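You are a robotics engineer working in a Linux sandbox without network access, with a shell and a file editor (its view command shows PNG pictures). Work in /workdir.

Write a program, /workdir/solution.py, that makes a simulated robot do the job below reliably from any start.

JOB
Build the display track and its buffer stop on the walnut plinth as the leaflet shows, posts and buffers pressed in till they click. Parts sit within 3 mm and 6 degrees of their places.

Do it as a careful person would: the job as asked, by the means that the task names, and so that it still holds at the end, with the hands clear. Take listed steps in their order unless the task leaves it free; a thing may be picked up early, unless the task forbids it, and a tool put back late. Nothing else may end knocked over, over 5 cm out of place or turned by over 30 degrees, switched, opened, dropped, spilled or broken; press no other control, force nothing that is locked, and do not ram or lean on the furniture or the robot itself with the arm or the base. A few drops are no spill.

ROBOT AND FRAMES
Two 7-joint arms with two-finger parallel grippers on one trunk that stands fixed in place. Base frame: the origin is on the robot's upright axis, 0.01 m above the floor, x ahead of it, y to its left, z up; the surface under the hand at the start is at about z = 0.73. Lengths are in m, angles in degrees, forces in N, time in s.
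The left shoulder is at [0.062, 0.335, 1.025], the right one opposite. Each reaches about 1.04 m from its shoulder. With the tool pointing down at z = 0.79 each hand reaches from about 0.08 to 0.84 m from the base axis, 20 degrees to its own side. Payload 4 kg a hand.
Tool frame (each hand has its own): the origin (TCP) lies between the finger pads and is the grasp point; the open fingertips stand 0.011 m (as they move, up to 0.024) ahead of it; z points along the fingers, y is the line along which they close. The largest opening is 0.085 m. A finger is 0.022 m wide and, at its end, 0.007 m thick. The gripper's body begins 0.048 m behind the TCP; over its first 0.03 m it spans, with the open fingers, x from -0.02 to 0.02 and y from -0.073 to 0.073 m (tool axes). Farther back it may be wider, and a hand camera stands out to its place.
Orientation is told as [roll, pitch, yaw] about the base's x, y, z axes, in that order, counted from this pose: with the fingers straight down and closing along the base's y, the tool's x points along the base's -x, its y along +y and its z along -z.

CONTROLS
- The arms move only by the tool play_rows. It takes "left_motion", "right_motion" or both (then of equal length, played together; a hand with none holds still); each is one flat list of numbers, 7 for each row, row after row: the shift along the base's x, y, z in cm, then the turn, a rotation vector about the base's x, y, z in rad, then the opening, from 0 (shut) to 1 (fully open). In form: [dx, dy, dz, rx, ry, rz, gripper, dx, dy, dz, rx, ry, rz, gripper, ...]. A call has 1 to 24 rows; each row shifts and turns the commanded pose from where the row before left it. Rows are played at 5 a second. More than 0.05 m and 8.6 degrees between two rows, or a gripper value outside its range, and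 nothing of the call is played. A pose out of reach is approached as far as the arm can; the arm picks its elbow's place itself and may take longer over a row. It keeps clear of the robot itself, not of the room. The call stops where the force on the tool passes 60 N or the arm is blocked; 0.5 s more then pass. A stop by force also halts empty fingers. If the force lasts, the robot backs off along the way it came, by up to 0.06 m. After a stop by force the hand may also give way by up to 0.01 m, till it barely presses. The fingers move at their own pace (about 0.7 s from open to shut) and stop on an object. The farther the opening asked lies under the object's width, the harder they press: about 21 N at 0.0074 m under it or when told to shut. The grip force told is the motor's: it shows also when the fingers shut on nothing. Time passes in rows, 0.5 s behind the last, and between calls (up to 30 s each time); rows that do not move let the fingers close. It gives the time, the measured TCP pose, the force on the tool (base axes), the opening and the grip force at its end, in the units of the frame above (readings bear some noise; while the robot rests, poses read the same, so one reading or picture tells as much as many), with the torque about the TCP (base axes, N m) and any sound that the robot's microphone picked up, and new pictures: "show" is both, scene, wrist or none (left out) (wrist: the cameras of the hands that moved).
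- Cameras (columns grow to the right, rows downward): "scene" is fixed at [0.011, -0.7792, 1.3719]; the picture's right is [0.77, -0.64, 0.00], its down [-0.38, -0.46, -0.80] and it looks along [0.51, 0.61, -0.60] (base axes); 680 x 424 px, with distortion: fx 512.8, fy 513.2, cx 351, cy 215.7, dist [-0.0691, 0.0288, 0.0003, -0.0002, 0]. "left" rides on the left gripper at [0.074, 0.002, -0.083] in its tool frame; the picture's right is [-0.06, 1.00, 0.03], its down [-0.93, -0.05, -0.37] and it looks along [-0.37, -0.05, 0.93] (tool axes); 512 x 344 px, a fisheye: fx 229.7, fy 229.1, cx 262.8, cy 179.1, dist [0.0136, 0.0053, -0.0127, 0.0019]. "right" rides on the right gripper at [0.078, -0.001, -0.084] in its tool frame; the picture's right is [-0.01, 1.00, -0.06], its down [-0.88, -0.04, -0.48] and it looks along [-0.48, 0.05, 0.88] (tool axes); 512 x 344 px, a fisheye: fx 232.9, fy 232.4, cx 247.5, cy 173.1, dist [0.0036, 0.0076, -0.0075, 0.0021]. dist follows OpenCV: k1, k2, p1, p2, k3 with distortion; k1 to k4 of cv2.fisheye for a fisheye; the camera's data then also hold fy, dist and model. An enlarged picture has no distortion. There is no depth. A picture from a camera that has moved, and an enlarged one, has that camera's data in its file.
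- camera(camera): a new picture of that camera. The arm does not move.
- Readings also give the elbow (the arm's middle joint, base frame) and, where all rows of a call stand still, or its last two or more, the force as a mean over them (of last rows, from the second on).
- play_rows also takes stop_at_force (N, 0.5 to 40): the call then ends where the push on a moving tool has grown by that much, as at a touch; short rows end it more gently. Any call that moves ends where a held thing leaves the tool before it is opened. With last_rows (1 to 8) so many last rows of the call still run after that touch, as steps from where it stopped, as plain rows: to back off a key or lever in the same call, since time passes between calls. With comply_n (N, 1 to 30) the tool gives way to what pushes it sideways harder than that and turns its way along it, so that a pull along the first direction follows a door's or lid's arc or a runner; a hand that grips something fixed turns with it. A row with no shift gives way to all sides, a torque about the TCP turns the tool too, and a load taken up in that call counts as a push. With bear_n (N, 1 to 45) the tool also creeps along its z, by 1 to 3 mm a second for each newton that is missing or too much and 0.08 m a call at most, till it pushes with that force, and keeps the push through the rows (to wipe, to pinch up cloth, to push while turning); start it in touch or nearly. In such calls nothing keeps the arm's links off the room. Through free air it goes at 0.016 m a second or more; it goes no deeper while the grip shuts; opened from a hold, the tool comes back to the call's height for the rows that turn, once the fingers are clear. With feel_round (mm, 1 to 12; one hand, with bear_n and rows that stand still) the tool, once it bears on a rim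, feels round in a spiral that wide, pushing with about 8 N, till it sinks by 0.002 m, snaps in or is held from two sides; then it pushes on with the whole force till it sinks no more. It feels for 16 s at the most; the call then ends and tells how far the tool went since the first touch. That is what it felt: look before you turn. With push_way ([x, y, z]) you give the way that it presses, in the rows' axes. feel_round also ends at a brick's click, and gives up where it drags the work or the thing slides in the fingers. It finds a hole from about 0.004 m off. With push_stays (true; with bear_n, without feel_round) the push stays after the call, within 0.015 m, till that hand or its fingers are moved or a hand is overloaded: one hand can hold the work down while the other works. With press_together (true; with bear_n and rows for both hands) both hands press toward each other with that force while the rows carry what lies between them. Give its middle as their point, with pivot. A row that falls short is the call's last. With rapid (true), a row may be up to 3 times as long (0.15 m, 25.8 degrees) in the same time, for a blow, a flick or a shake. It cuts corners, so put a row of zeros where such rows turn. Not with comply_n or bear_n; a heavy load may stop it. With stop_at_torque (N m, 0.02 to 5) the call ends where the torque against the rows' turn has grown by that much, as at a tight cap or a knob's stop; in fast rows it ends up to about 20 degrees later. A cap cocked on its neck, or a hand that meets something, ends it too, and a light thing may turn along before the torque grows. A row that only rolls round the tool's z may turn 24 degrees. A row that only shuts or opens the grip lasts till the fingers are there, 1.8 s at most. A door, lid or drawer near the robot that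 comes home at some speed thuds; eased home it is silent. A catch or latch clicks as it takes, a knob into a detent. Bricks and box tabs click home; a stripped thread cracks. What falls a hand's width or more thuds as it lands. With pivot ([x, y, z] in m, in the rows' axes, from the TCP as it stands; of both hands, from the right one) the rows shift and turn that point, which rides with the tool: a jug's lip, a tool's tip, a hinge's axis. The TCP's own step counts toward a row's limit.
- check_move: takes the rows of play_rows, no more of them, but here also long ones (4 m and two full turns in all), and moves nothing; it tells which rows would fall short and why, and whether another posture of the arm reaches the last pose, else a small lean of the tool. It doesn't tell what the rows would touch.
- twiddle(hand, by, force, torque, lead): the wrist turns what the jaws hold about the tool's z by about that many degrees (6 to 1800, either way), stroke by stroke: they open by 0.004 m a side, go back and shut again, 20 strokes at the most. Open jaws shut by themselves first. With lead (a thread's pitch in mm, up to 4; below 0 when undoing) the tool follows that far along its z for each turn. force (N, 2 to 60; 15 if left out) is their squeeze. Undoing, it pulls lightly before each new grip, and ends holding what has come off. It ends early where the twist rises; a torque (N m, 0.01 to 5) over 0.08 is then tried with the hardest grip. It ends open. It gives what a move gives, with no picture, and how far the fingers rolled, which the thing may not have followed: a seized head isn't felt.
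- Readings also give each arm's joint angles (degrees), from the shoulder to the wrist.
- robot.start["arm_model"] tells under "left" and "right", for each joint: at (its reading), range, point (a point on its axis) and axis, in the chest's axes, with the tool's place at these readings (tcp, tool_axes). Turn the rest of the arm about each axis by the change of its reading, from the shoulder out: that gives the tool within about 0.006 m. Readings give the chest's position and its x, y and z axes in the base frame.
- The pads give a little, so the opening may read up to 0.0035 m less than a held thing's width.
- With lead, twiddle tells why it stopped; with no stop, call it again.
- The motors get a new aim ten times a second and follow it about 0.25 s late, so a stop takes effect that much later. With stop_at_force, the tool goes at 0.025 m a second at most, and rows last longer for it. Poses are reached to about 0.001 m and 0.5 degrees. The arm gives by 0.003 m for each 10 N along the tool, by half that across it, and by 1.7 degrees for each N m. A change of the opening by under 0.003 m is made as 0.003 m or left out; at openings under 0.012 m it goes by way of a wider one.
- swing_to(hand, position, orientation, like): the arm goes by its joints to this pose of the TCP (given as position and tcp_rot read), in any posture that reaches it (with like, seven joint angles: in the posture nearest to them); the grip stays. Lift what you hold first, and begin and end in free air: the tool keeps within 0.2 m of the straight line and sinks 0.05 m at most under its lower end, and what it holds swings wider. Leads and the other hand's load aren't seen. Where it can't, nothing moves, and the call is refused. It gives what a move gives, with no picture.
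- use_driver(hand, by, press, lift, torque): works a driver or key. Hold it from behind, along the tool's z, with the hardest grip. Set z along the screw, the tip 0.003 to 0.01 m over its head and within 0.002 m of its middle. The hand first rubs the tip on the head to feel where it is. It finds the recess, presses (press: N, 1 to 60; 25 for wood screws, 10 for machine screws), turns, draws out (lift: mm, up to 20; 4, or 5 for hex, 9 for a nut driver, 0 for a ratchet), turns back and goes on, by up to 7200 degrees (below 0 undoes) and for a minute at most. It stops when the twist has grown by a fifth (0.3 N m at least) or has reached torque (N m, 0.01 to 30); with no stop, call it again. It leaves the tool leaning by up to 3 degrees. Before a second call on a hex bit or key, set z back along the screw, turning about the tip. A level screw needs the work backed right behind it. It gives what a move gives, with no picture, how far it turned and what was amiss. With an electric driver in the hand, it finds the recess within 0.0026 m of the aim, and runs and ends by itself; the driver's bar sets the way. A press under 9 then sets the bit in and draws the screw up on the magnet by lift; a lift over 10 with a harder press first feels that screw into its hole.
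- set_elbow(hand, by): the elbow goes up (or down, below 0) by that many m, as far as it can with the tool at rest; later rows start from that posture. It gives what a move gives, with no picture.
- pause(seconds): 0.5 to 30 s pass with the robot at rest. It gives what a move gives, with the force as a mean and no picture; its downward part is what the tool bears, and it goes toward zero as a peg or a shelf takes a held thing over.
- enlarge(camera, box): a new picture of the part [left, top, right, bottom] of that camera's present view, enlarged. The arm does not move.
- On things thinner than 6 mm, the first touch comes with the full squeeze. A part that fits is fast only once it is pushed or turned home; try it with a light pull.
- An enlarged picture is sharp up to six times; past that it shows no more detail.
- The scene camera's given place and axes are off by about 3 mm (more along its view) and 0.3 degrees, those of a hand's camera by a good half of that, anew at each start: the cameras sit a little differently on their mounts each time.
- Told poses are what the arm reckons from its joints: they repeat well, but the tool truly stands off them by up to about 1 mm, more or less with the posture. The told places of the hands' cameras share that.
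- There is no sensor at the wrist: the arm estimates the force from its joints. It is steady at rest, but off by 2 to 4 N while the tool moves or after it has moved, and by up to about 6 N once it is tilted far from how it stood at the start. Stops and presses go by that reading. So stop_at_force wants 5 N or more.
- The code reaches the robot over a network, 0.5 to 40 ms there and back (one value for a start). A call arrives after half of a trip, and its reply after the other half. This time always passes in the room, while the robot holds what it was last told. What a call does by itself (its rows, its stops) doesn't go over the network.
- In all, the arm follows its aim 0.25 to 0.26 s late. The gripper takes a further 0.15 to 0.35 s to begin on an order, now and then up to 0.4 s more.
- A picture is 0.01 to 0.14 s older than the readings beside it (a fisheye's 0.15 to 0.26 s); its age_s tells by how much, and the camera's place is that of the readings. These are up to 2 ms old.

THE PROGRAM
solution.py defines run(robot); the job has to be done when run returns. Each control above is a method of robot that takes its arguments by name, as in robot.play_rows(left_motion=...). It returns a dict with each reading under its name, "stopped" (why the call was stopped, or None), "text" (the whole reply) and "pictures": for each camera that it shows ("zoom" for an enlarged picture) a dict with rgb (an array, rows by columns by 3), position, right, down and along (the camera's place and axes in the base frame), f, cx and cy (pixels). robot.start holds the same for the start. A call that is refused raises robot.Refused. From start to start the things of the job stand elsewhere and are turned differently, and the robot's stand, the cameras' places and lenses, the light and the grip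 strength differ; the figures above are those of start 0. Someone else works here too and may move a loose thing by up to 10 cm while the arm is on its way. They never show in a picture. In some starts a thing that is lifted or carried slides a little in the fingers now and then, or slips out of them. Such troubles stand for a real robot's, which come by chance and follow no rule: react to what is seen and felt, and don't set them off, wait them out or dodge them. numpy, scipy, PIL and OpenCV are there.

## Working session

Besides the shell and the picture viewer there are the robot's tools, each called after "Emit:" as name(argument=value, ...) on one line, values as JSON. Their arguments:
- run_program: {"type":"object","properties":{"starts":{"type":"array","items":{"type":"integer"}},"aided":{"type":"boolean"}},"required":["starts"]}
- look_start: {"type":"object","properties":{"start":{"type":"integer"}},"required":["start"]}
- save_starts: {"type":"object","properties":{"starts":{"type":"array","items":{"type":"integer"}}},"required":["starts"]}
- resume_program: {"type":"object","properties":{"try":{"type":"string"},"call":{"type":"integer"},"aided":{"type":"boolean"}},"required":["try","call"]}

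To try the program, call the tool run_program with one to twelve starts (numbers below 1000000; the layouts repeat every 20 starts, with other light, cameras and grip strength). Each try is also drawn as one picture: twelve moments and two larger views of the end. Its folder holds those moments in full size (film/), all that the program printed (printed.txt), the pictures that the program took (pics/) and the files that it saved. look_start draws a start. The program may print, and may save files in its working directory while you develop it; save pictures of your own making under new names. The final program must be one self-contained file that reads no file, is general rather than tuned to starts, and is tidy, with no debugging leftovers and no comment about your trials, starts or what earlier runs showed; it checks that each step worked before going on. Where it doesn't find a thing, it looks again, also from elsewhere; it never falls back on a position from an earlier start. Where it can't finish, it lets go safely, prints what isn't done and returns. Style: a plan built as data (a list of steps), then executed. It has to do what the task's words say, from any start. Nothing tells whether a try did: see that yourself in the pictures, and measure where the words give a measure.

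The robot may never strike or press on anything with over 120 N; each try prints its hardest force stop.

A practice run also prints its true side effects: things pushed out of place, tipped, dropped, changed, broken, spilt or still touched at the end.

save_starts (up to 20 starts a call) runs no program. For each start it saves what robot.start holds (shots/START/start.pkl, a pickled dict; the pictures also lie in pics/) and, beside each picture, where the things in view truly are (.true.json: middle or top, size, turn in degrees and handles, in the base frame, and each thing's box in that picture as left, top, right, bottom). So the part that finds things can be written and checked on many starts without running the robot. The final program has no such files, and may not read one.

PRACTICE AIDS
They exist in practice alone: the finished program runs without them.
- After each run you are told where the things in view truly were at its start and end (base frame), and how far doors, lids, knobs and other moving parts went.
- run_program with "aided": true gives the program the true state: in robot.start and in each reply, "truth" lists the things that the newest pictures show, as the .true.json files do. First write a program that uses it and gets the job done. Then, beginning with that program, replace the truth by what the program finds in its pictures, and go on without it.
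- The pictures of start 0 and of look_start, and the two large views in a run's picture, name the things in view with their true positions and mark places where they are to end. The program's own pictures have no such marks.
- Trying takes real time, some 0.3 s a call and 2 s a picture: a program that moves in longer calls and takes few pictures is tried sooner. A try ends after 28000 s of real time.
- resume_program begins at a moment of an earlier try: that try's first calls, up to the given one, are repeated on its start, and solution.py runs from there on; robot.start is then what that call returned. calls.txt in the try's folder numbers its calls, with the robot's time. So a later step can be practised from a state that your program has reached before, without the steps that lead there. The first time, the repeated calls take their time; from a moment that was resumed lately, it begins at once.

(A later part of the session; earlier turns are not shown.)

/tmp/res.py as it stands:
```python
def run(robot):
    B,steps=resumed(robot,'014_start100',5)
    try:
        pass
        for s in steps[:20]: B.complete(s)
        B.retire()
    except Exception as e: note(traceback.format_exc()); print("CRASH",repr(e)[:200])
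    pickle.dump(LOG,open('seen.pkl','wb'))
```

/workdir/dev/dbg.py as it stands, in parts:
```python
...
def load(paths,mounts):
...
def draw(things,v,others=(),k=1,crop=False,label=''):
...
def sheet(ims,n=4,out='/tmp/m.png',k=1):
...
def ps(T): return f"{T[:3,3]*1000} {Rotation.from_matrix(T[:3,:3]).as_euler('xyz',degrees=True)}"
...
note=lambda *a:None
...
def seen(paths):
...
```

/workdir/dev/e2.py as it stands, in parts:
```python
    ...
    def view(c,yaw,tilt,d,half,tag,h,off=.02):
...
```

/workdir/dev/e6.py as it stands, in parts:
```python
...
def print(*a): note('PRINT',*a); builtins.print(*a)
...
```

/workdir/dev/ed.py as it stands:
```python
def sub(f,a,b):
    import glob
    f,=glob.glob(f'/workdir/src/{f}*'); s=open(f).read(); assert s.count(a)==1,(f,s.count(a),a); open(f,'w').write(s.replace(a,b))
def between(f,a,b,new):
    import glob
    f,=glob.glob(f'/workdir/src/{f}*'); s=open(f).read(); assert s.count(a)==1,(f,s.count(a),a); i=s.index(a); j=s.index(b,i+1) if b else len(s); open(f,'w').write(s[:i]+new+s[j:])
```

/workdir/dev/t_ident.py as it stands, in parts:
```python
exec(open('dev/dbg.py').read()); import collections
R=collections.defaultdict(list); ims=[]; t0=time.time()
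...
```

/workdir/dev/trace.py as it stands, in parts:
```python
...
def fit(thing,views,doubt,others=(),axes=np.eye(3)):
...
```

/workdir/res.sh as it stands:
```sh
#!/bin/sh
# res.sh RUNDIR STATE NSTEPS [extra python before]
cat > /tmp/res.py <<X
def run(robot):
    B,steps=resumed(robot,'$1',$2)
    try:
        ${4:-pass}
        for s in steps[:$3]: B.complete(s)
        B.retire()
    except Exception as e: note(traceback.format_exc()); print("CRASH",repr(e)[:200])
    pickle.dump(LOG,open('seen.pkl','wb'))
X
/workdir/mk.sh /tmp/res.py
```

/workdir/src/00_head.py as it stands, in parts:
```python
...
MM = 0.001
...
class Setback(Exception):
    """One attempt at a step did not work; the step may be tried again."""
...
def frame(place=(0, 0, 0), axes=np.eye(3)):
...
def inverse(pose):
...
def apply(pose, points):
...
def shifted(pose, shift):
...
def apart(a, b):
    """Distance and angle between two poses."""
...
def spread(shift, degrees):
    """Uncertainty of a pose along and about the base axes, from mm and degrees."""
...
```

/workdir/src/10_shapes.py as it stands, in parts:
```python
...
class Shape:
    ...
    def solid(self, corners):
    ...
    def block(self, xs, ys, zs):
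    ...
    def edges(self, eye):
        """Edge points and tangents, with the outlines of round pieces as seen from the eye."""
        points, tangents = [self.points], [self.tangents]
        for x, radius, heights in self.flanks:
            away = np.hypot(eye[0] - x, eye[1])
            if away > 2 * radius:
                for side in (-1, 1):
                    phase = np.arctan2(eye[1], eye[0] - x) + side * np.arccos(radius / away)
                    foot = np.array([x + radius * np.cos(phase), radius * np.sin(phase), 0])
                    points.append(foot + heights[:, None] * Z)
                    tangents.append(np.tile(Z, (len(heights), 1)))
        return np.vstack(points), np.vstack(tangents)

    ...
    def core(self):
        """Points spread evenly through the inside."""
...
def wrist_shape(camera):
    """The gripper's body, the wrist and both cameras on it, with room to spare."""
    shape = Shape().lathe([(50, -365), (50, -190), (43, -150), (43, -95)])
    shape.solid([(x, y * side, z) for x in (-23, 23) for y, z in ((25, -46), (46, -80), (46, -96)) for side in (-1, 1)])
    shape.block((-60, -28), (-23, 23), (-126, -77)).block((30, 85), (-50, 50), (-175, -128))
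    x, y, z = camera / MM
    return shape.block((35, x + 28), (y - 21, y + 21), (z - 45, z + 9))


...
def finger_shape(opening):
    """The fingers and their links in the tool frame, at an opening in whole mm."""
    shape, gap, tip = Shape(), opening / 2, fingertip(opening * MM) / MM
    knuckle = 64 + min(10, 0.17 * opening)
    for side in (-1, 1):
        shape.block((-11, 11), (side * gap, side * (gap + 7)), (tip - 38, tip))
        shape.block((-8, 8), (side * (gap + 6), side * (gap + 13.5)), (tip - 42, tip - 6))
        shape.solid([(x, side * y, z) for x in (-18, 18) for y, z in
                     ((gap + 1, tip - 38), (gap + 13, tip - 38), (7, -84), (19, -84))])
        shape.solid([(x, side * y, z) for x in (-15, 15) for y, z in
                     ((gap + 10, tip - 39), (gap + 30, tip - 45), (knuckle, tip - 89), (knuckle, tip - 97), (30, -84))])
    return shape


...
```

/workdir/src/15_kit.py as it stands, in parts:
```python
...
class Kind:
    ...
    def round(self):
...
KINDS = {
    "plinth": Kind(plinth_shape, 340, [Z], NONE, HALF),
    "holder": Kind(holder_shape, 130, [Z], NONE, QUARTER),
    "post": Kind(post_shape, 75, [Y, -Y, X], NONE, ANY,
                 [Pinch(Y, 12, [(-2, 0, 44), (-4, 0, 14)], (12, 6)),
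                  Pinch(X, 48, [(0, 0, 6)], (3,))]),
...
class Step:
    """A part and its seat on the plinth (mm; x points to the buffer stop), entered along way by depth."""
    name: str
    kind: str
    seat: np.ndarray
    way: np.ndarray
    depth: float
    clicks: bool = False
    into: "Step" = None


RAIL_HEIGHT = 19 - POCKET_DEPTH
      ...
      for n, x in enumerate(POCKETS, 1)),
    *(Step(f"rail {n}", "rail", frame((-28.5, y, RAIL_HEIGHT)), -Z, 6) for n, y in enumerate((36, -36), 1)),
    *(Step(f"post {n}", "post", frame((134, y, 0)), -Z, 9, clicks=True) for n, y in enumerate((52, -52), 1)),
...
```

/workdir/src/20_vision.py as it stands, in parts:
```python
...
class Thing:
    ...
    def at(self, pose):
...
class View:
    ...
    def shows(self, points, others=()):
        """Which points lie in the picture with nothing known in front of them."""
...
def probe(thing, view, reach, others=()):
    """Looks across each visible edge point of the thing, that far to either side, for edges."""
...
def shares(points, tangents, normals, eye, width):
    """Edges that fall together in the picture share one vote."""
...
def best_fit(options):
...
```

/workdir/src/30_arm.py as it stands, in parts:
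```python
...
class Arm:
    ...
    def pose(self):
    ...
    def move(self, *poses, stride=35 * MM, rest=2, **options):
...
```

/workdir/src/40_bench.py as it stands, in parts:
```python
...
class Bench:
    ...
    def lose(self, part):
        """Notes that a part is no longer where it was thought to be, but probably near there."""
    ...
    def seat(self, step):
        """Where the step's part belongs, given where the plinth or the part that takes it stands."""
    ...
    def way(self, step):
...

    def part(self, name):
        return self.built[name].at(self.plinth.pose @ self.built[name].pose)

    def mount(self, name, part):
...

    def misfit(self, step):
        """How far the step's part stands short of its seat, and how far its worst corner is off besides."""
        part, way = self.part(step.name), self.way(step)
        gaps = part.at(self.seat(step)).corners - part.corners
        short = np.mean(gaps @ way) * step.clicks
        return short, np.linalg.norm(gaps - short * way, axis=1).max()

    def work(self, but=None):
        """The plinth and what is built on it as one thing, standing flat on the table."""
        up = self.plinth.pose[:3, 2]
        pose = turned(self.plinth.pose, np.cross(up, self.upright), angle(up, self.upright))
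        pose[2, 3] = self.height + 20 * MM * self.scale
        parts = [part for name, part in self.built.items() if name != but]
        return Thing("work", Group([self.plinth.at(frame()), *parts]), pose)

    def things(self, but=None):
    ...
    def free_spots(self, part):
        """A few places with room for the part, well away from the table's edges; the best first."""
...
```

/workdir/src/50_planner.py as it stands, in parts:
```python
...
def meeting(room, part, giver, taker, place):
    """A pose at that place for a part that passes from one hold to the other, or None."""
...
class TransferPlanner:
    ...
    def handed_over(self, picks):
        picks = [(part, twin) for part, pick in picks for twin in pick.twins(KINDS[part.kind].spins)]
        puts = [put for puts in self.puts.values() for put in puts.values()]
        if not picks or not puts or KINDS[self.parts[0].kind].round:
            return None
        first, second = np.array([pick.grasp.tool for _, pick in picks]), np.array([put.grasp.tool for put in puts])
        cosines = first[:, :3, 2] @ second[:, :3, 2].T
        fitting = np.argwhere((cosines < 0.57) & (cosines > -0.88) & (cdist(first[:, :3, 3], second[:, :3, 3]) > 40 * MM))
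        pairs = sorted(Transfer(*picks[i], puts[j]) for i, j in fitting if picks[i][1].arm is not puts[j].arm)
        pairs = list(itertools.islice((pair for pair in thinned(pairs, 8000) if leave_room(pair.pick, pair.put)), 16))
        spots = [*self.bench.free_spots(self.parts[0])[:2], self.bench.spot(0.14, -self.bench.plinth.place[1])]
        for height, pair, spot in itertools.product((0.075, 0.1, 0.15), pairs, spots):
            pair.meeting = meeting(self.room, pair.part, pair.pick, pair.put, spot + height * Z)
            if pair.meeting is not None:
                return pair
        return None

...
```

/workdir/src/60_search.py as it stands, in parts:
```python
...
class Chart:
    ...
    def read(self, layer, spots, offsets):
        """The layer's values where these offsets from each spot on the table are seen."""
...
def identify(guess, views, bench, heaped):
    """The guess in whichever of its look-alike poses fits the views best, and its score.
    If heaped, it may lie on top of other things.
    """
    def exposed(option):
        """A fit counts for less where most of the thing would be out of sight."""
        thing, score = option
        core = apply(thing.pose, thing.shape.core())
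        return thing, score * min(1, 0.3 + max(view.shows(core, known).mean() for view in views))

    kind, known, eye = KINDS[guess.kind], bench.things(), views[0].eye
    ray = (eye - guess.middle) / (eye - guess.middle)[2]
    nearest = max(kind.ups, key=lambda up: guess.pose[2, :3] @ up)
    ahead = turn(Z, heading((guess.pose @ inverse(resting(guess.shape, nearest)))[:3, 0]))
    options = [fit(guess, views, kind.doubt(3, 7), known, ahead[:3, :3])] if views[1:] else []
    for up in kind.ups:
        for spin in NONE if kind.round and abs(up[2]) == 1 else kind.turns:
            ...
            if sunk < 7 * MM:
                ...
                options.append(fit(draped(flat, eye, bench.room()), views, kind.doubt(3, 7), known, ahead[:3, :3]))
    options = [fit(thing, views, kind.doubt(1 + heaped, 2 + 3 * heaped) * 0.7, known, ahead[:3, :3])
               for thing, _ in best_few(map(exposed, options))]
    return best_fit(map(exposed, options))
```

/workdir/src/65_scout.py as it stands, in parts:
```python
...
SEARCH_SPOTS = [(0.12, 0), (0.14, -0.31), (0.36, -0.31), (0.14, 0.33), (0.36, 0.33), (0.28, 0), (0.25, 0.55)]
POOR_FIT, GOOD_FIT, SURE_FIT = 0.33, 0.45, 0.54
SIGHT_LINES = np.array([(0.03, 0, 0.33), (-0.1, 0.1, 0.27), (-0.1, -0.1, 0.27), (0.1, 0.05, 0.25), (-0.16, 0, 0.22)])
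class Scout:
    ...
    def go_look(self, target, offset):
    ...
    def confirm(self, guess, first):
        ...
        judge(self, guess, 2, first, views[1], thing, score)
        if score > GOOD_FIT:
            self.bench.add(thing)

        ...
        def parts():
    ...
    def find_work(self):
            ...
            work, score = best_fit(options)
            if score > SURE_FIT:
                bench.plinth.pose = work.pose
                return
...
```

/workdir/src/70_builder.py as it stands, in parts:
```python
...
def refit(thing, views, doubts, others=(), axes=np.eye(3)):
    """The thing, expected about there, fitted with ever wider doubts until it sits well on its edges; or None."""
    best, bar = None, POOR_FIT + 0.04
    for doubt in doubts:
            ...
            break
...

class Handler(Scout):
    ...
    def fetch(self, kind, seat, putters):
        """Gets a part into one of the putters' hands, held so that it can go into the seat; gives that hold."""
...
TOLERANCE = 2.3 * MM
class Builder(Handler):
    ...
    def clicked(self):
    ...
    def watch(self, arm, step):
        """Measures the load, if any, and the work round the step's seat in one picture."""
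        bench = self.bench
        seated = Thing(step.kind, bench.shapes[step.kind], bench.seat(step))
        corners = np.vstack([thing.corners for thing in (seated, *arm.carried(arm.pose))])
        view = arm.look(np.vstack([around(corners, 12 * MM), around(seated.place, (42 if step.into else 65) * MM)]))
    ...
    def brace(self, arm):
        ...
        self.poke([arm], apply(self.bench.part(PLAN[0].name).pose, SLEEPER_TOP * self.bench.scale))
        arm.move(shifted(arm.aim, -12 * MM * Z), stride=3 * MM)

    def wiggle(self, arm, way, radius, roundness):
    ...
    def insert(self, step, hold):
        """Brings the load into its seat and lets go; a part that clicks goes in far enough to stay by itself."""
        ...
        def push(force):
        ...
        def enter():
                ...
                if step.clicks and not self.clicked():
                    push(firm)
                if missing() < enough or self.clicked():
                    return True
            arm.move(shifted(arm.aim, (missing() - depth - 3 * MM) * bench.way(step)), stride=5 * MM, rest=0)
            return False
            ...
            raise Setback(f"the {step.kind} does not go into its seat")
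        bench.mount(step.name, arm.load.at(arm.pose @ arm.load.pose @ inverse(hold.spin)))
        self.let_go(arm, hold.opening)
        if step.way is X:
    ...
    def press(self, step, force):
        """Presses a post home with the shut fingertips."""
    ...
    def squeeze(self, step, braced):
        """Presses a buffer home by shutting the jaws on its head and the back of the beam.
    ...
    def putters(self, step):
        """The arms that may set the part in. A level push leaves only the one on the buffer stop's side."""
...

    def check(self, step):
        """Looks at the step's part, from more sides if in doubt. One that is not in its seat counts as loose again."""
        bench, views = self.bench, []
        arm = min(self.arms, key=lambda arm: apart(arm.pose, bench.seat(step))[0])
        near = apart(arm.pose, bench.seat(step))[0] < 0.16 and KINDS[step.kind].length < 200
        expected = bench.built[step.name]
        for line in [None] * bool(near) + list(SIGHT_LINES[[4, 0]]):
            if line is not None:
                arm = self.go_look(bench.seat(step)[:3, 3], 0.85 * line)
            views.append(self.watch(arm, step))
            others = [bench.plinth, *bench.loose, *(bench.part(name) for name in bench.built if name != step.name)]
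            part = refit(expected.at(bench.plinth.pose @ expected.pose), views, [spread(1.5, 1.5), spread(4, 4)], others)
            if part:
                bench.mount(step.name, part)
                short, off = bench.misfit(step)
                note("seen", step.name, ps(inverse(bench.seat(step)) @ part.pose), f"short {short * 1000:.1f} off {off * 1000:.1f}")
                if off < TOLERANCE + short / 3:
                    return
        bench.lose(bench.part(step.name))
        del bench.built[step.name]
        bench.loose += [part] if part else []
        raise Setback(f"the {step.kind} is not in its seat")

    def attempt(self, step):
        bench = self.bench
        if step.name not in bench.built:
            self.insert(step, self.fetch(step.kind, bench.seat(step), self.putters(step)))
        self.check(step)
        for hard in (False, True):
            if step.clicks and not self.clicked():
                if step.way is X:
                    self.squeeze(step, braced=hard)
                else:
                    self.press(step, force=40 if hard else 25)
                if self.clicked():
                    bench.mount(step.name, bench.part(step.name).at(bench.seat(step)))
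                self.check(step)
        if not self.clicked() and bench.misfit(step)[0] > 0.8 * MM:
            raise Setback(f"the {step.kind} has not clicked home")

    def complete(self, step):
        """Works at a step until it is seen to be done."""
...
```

```bash
cd /workdir && V=1 W=170 ./tr.sh 015_start100 "STEP buffer 1 call 444" 44 | tail -31; V=1 ./tr.sh 015_start100 "STEP post 1" 70 | grep -E "snap|saf"; cd runs/015_start100; python3 ../../mont.py /tmp/m.png 4 0.9 f003.jpg f021.jpg f022.jpg f025.jpg f096.jpg f098.jpg f108.jpg f125.jpg
```

```text
 #460 t669 l n18 d[204.67 -469.24 -156.47] -> [524.4 31.1 810.5] F[-0.9 0.6 0.5] w0.0 g51.3 J7 57.0 | 
 #461 t670 l n2 d[-0.13 -0.74 -20.37] -> [524.7 30.8 790. ] F[-1.6 0.5 0.4] w0.0 g51.8 J7 57.4 | 
 #462 t672 l n7 d[0. 0. -12.] -> [525.3 30.5 785.9] F[-4.8 2.8 14.1] w0.0 g60.7 J7 57.4 | 
 fit89 buffer 0.60 moved [-0.44 -0.28 0.66] [0.01 0. 0.28]
 fit90 buffer 0.61 moved [-0.52 -0.57 1.16] [-0.08 0.01 0.39]
 fit91 work 0.57 moved [-1.45 -0.87 -1.12] [-0.18 0.15 -0.17]
 fit92 work 0.56 moved [-1.47 -0.88 -1.1 ] [-0.18 0.16 -0.17]
 fit93 beam 0.90 moved [-0.12 0.18 0.08] [0.61 0.09 0.01]
 #464 t673 r n4 d[-1.18 -0.28 -18.42] -> [517.3 -209.6 829. ] F[1.5 0.2 2.1] w20.4 g70.6 J7 -106.7 | 
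 fit94 buffer 0.68 moved [-0.05 0.23 0.08] [0.07 -0.01 -0.18]
 fit95 work 0.63 moved [-0.14 0.15 -1.03] [-0.2 0.17 -0.02]
 fit96 beam 0.85 moved [-0.07 -0.02 0.29] [0.18 0.01 0.04]
 #466 t674 r n2 d[-0.43 -2.2 1.06] -> [516.3 -211.2 830.6] F[1.7 0.7 1.3] w20.4 g71.0 J7 -106.6 | 
 #467 t675 r n2 d[0.25 -2.58 -0.55] -> [517.5 -214.3 829.8] F[1.1 1.2 1.5] w20.4 g71.0 J7 -106.2 | 
 #468 t677 r n8 d[-2.45 -15.12 -0.09] {'saf': 7} -> [516.1 -220. 830.7] F[0.2 0.7 3.3] w20.4 g71.0 J7 -105.6 | stopped in row 6 (right hand): FORCE's line, as far along a
missing 5.3
 #469 t679 r n7 d[-2.14 -13.2 -0.08] {'saf': 20.0} -> [514.2 -231.1 830.9] F[1.1 4.4 2.2] w20.4 g70.5 J7 -103.9 | 
missing -5.8
 #470 t680 r n4 d[0. 0. 0.] -> [514.6 -233.2 830.2] F[1.2 0.8 0.8] w28.8 g0.1 J7 -103.6 | 
 #471 t682 r n6 d[-0.17 -0.05 45. ] -> [513.8 -232.8 875. ] F[0.4 -0.4 0.2] w28.8 g0.1 J7 -104.5 | 
 #472 t684 l n6 d[-0. 0. 45.] -> [525.6 30.2 830.9] F[-0.3 0.2 0. ] w0.0 g51.6 J7 57.2 | 
 fit97 work 0.13 moved [2.96 4.36 0.25] [-0.15 0.15 -0.61]
 fit98 work 0.43 moved [-0.21 -11.81 0.04] [0.28 0.26 -0.46]
 fit99 beam 0.88 moved [-0.24 -0.25 0.47] [0.34 -0.27 -1.38]
 fit100 buffer 0.25 moved [0.21 0.16 0.39] [-0.23 0.04 0.11]
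 fit101 buffer 0.32 moved [1.15 -3.34 2.26] [1.89 -0.24 -2.77]
 #475 t688 l n18 d[-205.6 469.8 137.6] -> [320.5 500.1 968.3] F[-0.6 -0.3 0.4] w0.0 g51.8 J7 125.5 | 
 #477 t694 r n24 d[-23.48 1.52 46.59] -> [490.2 -230.5 920.2] F[1.4 0.8 -1.2] w28.8 g0.0 J7 30.7 | 
 #478 t698 r n20 d[-17.61 1.14 34.94] -> [472.3 -228.6 954.2] F[1.6 -0.4 -1.1] w28.8 g0.2 J7 132.6 | 
 #479 t701 r n6 d[0. 0. 0.] -> [472.4 -228.5 954.2] F[1.6 -0.2 -1. ] w85.3 g0.1 J7 132.6 | 
 fit102 work 0.39 moved [-1.82 -0.27 0.08] [0.25 0.26 0.59]
 #370 t525 r n1 d[2. 2.3 -30.59] {'saf': 8} -> [546.3 -381.6 804.8] F[0.7 1.6 1.2] w26.5 g0.1 J7 -68.0 | 
 #381 t541 r n8 d[-0.01 0. -15.93] {'saf': 7} -> [532.2 -266.3 809.1] F[1.8 2.8 1.9] w12.8 g71.1 J7 67.5 | heard: snap stopped in row 8 (right hand): 
 #391 t556 r n1 d[0.14 -0.3 -29.92] {'saf': 8} -> [487.4 -369.3 803.9] F[0. 2.2 1.6] w26.5 g0.1 J7 -65.6 | 
 #402 t571 r n8 d[-0.01 0.02 -14.97] {'saf': 7} -> [423.9 -247.5 811.5] F[0. 0.3 -1.3] w12.8 g70.8 J7 58.3 | stopped in row 6 (right hand): FORCE's li
 #403 t573 r n6 d[-0.01 0.02 -11.87] {'saf': 20.0} -> [423.9 -247.9 808.4] F[-4. -1.7 18.7] w12.8 g70.5 J7 58.6 | heard: snap
 #412 t587 r n1 d[-0.04 0.14 -30.09] {'saf': 8} -> [366.5 -443.2 755.5] F[0.4 0.8 0. ] w37.2 g0.0 J7 134.5 | 
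```

View /tmp/m.png

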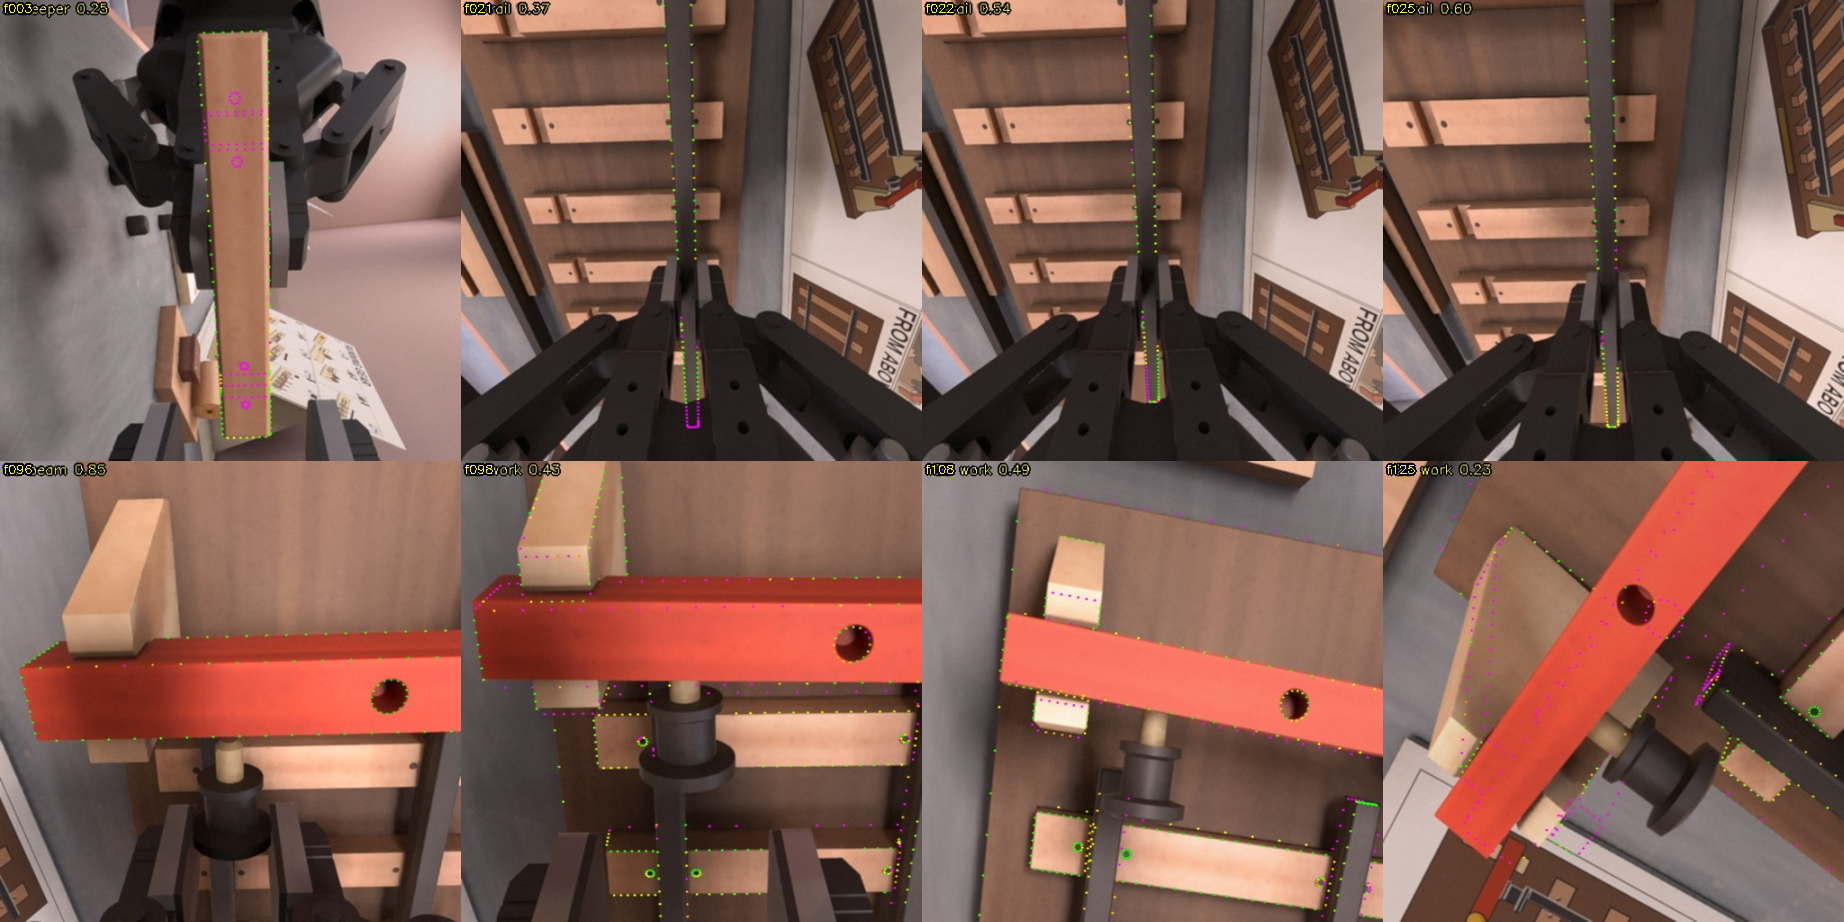

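```bash
cd /workdir && export OMP_NUM_THREADS=1 && python3 - <<'E'
exec(open('dev/ed.py').read())
between('60','    def exposed(','    kind, known, eye','''    def evidence(option):
        """Of two poses that fit, the one that explains more edges is the better."""
        thing, score = option
        return (score - 0.25) * sum(probe(thing, view, MM, known).shares.sum() for view in views)

''')
between('60','''    options = [fit(thing, views, kind.doubt(1 + heaped''',None,'''    options = [fit(thing, views, kind.doubt(1 + heaped, 2 + 3 * heaped) * 0.7, known, ahead[:3, :3])
               for thing, _ in sorted(options, key=evidence)[-3:]]
    thing, score = max(options, key=evidence, default=(guess, 0))
    in_sight = max(view.shows(apply(thing.pose, thing.shape.core()), known).mean() for view in views)
    return thing, score * min(1, 0.3 + in_sight)


''')
sub('10','''    shape.solid([(x, y * side, z) for x in (-23, 23) for y, z in ((25, -46), (46, -80), (46, -96)) for side in (-1, 1)])
''','')
sub('10','''    for side in (-1, 1):
        shape.block((-11, 11)''','''    shape.solid([(x, y * side, z) for x in (-23, 23) for y, z in ((25, -46), (46, -80), (46, -96)) for side in (-1, 1)])
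    for side in (-1, 1):
        shape.block((-11, 11)''')
sub('10','The fingers and their links in','The palm, the fingers and their links in')
sub('50','''        spots = [*self.bench.free_spots(self.parts[0])[:2], self.bench.spot(0.14, -self.bench.plinth.place[1])]
        for height, pair, spot in itertools.product((0.075, 0.1, 0.15), pairs, spots):
            pair.meeting = meeting(self.room, pair.part, pair.pick, pair.put, spot + height * Z)
''','''        spots = [self.bench.spot(0.15, -self.bench.plinth.place[1]), *self.bench.free_spots(self.parts[0])[:2]]
        places = [spot + height * Z for spot in spots for height in (0.075, 0.1)] + [spot + 0.15 * Z for spot in spots]
        for place, pair in itertools.product(places, pairs):
            pair.meeting = meeting(self.room, pair.part, pair.pick, pair.put, place)
''')
sub('70','''        arm.move(shifted(arm.aim, -12 * MM * Z), stride=3 * MM)
''','''        arm.move(shifted(arm.aim, -4 * MM * Z), rest=6, bear_n=25, push_stays=True)
''')
sub('70','''                    push(firm)
''','''                    push(firm)
                if step.way is X:
                    self.watch(arm, step)
''')
sub('70','''        bench.mount(step.name, arm.load.at(arm.pose @ arm.load.pose @ inverse(hold.spin)))
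''','''        bench.mount(step.name, bench.seated(step))
''')
sub('70','''        seated = Thing(step.kind, bench.shapes[step.kind], bench.seat(step))
''','''        seated = bench.seated(step)
''')
sub('40','''    def part(self, name):''','''    def seated(self, step, short=0.0):
        """The step's part as it stands in its seat, or that far short of it."""
        return Thing(step.kind, self.shapes[step.kind], shifted(self.seat(step), -short * self.way(step)))

    def part(self, name):''')
between('40','    def misfit(','    def work(','')
between('70','    def check(self','    def complete(','''    def check(self, step):
        """Looks at the step's part, from more sides if in doubt; gives how far it has yet to be pressed.

        A part that is not in its seat counts as loose again.
        """
        bench, views = self.bench, []
        arm = min(self.arms, key=lambda arm: apart(arm.pose, bench.seat(step))[0])
        near = apart(arm.pose, bench.seat(step))[0] < 0.16 and not step.slides
        for line in [None] * bool(near) + list(SIGHT_LINES[[0, 4]]):
            if line is not None:
                arm = self.go_look(bench.seat(step)[:3, 3], 0.85 * line)
            views.append(self.watch(arm, step))
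            others = [bench.plinth, *bench.loose, *(bench.part(name) for name in bench.built if name != step.name)]
            part, score = best_fit(fit(bench.seated(step, short * MM), views, spread(*doubt), others)
                                   for short in (range(0, 9, 2) if step.clicks and not self.clicked() else [0])
                                   for doubt in ((1, 1), (3, 3))[:len(views) + step.slides])
            gaps = bench.seated(step).corners - part.corners
            short = np.mean(gaps @ bench.way(step)) * step.clicks
            off = np.linalg.norm(gaps - short * bench.way(step), axis=1).max()
            note("seen", step.name, ps(inverse(bench.seat(step)) @ part.pose), f"short {short * 1000:.1f} off {off * 1000:.1f}")
            if score > FAIR_FIT and off < TOLERANCE + abs(short) / 3:
                slide = apply(inverse(bench.seat(step)), part.place) * X * step.slides
                bench.mount(step.name, part.at(bench.seated(step, short * (not self.clicked())).pose @ frame(slide)))
                return short
        del bench.built[step.name]
        bench.lose(part)
        if score > FAIR_FIT:
            bench.loose.append(part)
        raise Setback(f"the {step.kind} is not in its seat")

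    def attempt(self, step):
        if step.name not in self.bench.built:
            self.insert(step, self.fetch(step.kind, self.bench.seat(step), self.putters(step)))
        short = self.check(step)
        for hard in (False, True):
            if step.clicks and not self.clicked():
                if step.way is X:
                    self.squeeze(step, braced=hard)
                else:
                    self.press(step, force=40 if hard else 25)
                short = self.check(step)
        if not self.clicked() and short > 0.8 * MM:
            raise Setback(f"the {step.kind} has not clicked home")

''')
sub('70','POOR_FIT + 0.04','FAIR_FIT')
sub('65','POOR_FIT, GOOD_FIT, SURE_FIT = 0.33, 0.45, 0.54','POOR_FIT, FAIR_FIT, GOOD_FIT, SURE_FIT = 0.33, 0.37, 0.45, 0.54')
sub('65','''            if score > SURE_FIT:
                bench.plinth.pose''','''            if score > GOOD_FIT:
                bench.plinth.pose''')
sub('15','''    """A part and its seat on the plinth (mm; x points to the buffer stop), entered along way by depth."""''','''    """A part and its seat on the plinth (mm; x points to the buffer stop), entered along way by depth.

    Some parts click home, some sit in another part, and some are free to slide along their seat.
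    """''')
sub('15','''    into: "Step" = None
''','''    into: "Step" = None
    slides: bool = False
''')
sub('15','RAIL_HEIGHT)), -Z, 6) for','RAIL_HEIGHT)), -Z, 6, slides=True) for')
exec(open('dev/dbg.py').read())
ims=[]
for e in seen(sorted(glob.glob('runs/012_*/seen.pkl'))+['runs/014_start100/seen.pkl']):
    if e['slotted'] or e['kind'] in('holder','rest') or (e['tag'].startswith('100') and int(e['tag'][4:])>17): continue
    tr=e.get('truth')
    if tr and np.linalg.norm(tr['centre']-e['guess'].middle)>.05: continue
    b=e['b']; t,s=identify(e['guess'],[e['close']],b,False)
    d=np.linalg.norm(tr['centre']-t.middle)*1000 if tr else 0
    usual=t.pose[2,:3]@KINDS[t.kind].ups[0]>.95
    if (s>.5 and (d>3 or not usual)) or (s<.6 and d<3):
        print(e['tag'],t.kind,t.pose[2,:3],round(s,2),round(d,1))
        if s>.5 and d>3: ims.append(draw([t],e['close'],b.things(),label=e['tag']))
if ims: sheet(ims)
E
./res.sh 015_start100 9 20 "[B.bench.mount(s.name,B.bench.seated(s)) for s in PLAN[:11] if not s.slides]"
```

```text
10.15 buffer [ 0.98 -0.    0.19] 0.51 2.5
10.25 buffer [ 0.98 -0.    0.19] 0.58 1.6
14.13 rail [-0.01  0.01 -1.  ] 0.55 1.7
5.23 buffer [ 0.98 -0.    0.19] 0.53 0.4
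5.47 rail [-0.    0.04  1.  ] 0.58 39.7
6.14 buffer [ 0.98 -0.    0.19] 0.56 0.9
100.1 sleeper [-0.    0.03 -1.  ] 0.5 0
100.2 sleeper [ 0.01 -1.    0.  ] 0.31 0
100.7 buffer [ 0.98 -0.    0.19] 0.54 0
100.12 lantern [-0.01  0.01  1.  ] 0.59 0
```

Emit:
resume_program(try="015_start100", call=444)

```text
start 100: the program ran to its end; ended at 976 s after 233 calls; force stops 0; side effects: tk sleeper1 is still touched; tk buffer1 is still touched; picture: runs/016_start100/film.png
truly, at the start (base frame, m): walnut track plinth middle [0.501, -0.116, 0.741], turned -98.0 degrees; oak sleeper middle [0.406, 0.111, 0.738], turned -100.0 degrees; oak sleeper middle [0.481, 0.221, 0.738], turned -37.0 degrees; oak sleeper middle [0.532, 0.307, 0.738], turned 94.0 degrees; oak sleeper middle [0.369, 0.214, 0.738], turned 47.0 degrees; oak sleeper middle [0.399, 0.285, 0.738], turned 75.0 degrees; oak sleeper middle [0.722, 0.139, 0.738], turned 98.0 degrees; black rail middle [0.365, -0.056, 0.746], turned -98.0 degrees; black rail middle [0.404, -0.067, 0.746], turned -98.0 degrees; red stop beam middle [0.385, -0.459, 0.737], turned -43.0 degrees; brass stop lantern middle [0.708, -0.365, 0.75], turned -35.0 degrees; buffer stop post middle [0.49, -0.368, 0.777], turned 78.0 degrees; buffer stop post middle [0.547, -0.38, 0.777], turned 78.0 degrees; black buffer middle [0.443, -0.333, 0.738], turned -47.0 degrees; black buffer middle [0.333, -0.277, 0.739], turned -115.0 degrees; buffer parts holder middle [0.512, -0.403, 0.738], turned -102.0 degrees
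truly, at the end (base frame, m): walnut track plinth middle [0.5, -0.127, 0.741], turned -100.0 degrees; oak sleeper middle [0.526, 0.018, 0.754], turned -100.0 degrees; oak sleeper middle [0.486, -0.21, 0.754], turned 80.0 degrees; oak sleeper middle [0.509, -0.073, 0.754], turned -100.0 degrees; oak sleeper middle [0.502, -0.119, 0.754], turned 80.0 degrees; oak sleeper middle [0.517, -0.027, 0.754], turned 80.0 degrees; oak sleeper middle [0.494, -0.165, 0.754], turned -100.0 degrees; black rail middle [0.543, -0.104, 0.766], turned 80.0 degrees; black rail middle [0.468, -0.093, 0.766], turned -100.0 degrees; red stop beam middle [0.476, -0.266, 0.819], turned 170.0 degrees; brass stop lantern middle [0.708, -0.365, 0.75], turned -35.0 degrees; buffer stop post middle [0.421, -0.262, 0.785], turned -100.0 degrees; buffer stop post middle [0.529, -0.282, 0.786], turned -100.0 degrees; black buffer middle [0.512, -0.234, 0.832], turned 172.0 degrees; black buffer middle [0.333, -0.277, 0.739], turned -115.0 degrees; grooved rail holder middle [0.384, -0.064, 0.736], turned -98.0 degrees
buffer 1: the plinth is no longer where it was
buffer 1: the plinth is no longer where it was
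buffer 1: the plinth is no longer where it was
buffer 1: the plinth is no longer where it was
buffer 1: the plinth is no longer where it was
buffer 1: the plinth is no longer where it was
CRASH Setback('buffer 1 failed 6 times')
```

```bash
cd /workdir && V=1 W=260 ./tr.sh 016_start100 "bear_n" 42 | grep -v "fit.*work 0.[012]"; cd runs/016_start100; python3 ../../mont.py /tmp/m.png 4 0.9 f008.jpg f010.jpg f012.jpg f016.jpg
```

```text
 #462 t672 l n7 d[0. 0. -4.] {'bear_n': 25, 'push_stays': True} -> [525.3 30.4 786. ] F[-6.8 5. 24.5] w0.0 g60.5 J7 56.7 | 
 fit2 buffer 0.58 moved [-0.51 0.44 1.42] [-0.33 0.05 1.48]
 fit3 buffer 0.61 moved [-0.62 0.06 2.09] [-0.34 0.05 1.75]
 fit4 work 0.62 moved [-0.99 -0.18 0.04] [0.02 0.05 -0.21]
 fit5 beam 0.91 moved [-0.07 -0.1 0.3 ] [0.28 -0.09 0.1 ]
 #464 t673 r n4 d[-0.49 -0.9 -18.06] -> [518.2 -207.8 829.6] F[0.9 0.7 1.4] w20.4 g71.0 J7 -107.7 | 
 fit6 buffer 0.67 moved [0.45 -0.3 -0.5 ] [0.24 -0.04 0.07]
 fit7 work 0.64 moved [-0.02 -0.17 0.18] [-0. 0.11 0.02]
 fit8 beam 0.85 moved [-0.05 -0.06 0.17] [0.13 0.03 0.01]
 #466 t674 r n2 d[-0.89 -3.74 0.63] -> [516.9 -211.5 830.1] F[1.2 1.2 0.8] w20.4 g70.6 J7 -107.2 | 
 #467 t675 r n2 d[0.09 -2.01 0.11] -> [517.4 -213. 830.5] F[1.1 1.4 0.8] w20.4 g70.4 J7 -107.0 | 
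 #468 t677 r n9 d[-2.59 -16.01 -0.1 ] {'saf': 7} -> [516.1 -219.4 831.4] F[0.7 1.2 2.5] w20.4 g70.3 J7 -106.1 | stopped in row 7 (right hand): FORCE's line, as far along as the tool got
missing 5.5
 #469 t679 r n7 d[-2.17 -13.42 -0.08] {'saf': 20.0} -> [515.4 -226.2 834.6] F[1.2 10.8 6.7] w20.4 g70.8 J7 -105.0 | 
missing -1.2
 #470 t680 r n2 d[0. 0. 0.] -> [515.4 -226.6 834.8] F[1.4 10. 7.8] w20.4 g70.4 J7 -105.1 | 
 fit9 buffer 0.50 moved [0.13 -0.09 -0.03] [-0.01 0. -0.16]
 fit10 buffer 0.50 moved [0.13 -0.09 -0.03] [-0.01 0. -0.17]
 fit11 buffer 0.50 moved [0.13 -0.08 -0.04] [0.01 0. -0.17]
PRINT buffer 1: the plinth is no longer where it was
 #472 t681 l n1 d[0. 0. 0.] -> [525.9 29.3 786. ] F[-5.5 3.4 23.6] w0.0 g60.7 J7 56.7 | 
 #473 t683 l n7 d[0. 0. 45.] -> [524.5 30.7 817. ] F[0.5 1. -0.1] w0.0 g51.6 J7 56.2 | 
 #474 t684 r n1 d[0. 0. 0.] -> [515.7 -228.7 833.9] F[0.9 7. 7.8] w20.4 g70.5 J7 -105.2 | 
 #475 t686 r n7 d[0. 0. 45.] -> [514.4 -232.9 875. ] F[0.2 0.5 -0.1] w20.4 g70.6 J7 -105.6 | 
 #477 t690 l n18 d[-204.5 469.3 151.5] -> [319.7 499.2 968.8] F[-1.2 -0.4 1.1] w0.0 g52.5 J7 124.9 | 
 #479 t695 r n24 d[-64.18 194.73 -44.55] -> [449.6 -38.3 829. ] F[0.4 0.4 1.5] w20.4 g70.9 J7 15.5 | 
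 #480 t699 r n18 d[-42.79 129.82 -29.7 ] -> [406.9 91.6 798.4] F[2.5 0.4 0.9] w20.4 g70.0 J7 109.2 | 
 #481 t703 r n18 d[0.54 0.04 -52.64] {'saf': 6} -> [406.7 91.3 756.6] F[0.1 1.4 1.3] w20.4 g71.1 J7 107.7 | stopped in row 17 (right hand): FORCE's line, as far along as the tool got
 #482 t705 r n4 d[0. 0. 0.] -> [406.7 91.3 756.7] F[0.4 1.6 1. ] w34.9 g0.0 J7 107.7 | 
 #483 t707 r n6 d[-0.22 -0.57 45. ] -> [406.2 91.3 801.4] F[1.4 0. -0.8] w34.9 g0.1 J7 109.8 | 
 #485 t710 r n12 d[175.91 -209.25 179.13] -> [581.5 -118. 980.2] F[0.7 1.6 1.1] w34.9 g0.0 J7 138.7 | 
 #486 t712 r n6 d[0. 0. 0.] -> [581.5 -117.9 980.2] F[0.7 1.7 1. ] w85.3 g0.0 J7 138.7 | 
 fit14 work 0.49 moved [-1.93 -7.05 -0.79] [-0.09 -0.08 -0.18]
 fit15 work 0.49 moved [-3.25 -2.97 -0.69] [-0.1 -0.04 0.26]
 fit16 work 0.38 moved [-0.13 13.88 -0.38] [-0.02 0.09 0.26]
STEP buffer 1 call 491 state 1 cpu 7 missing {'buffer': 1}
```

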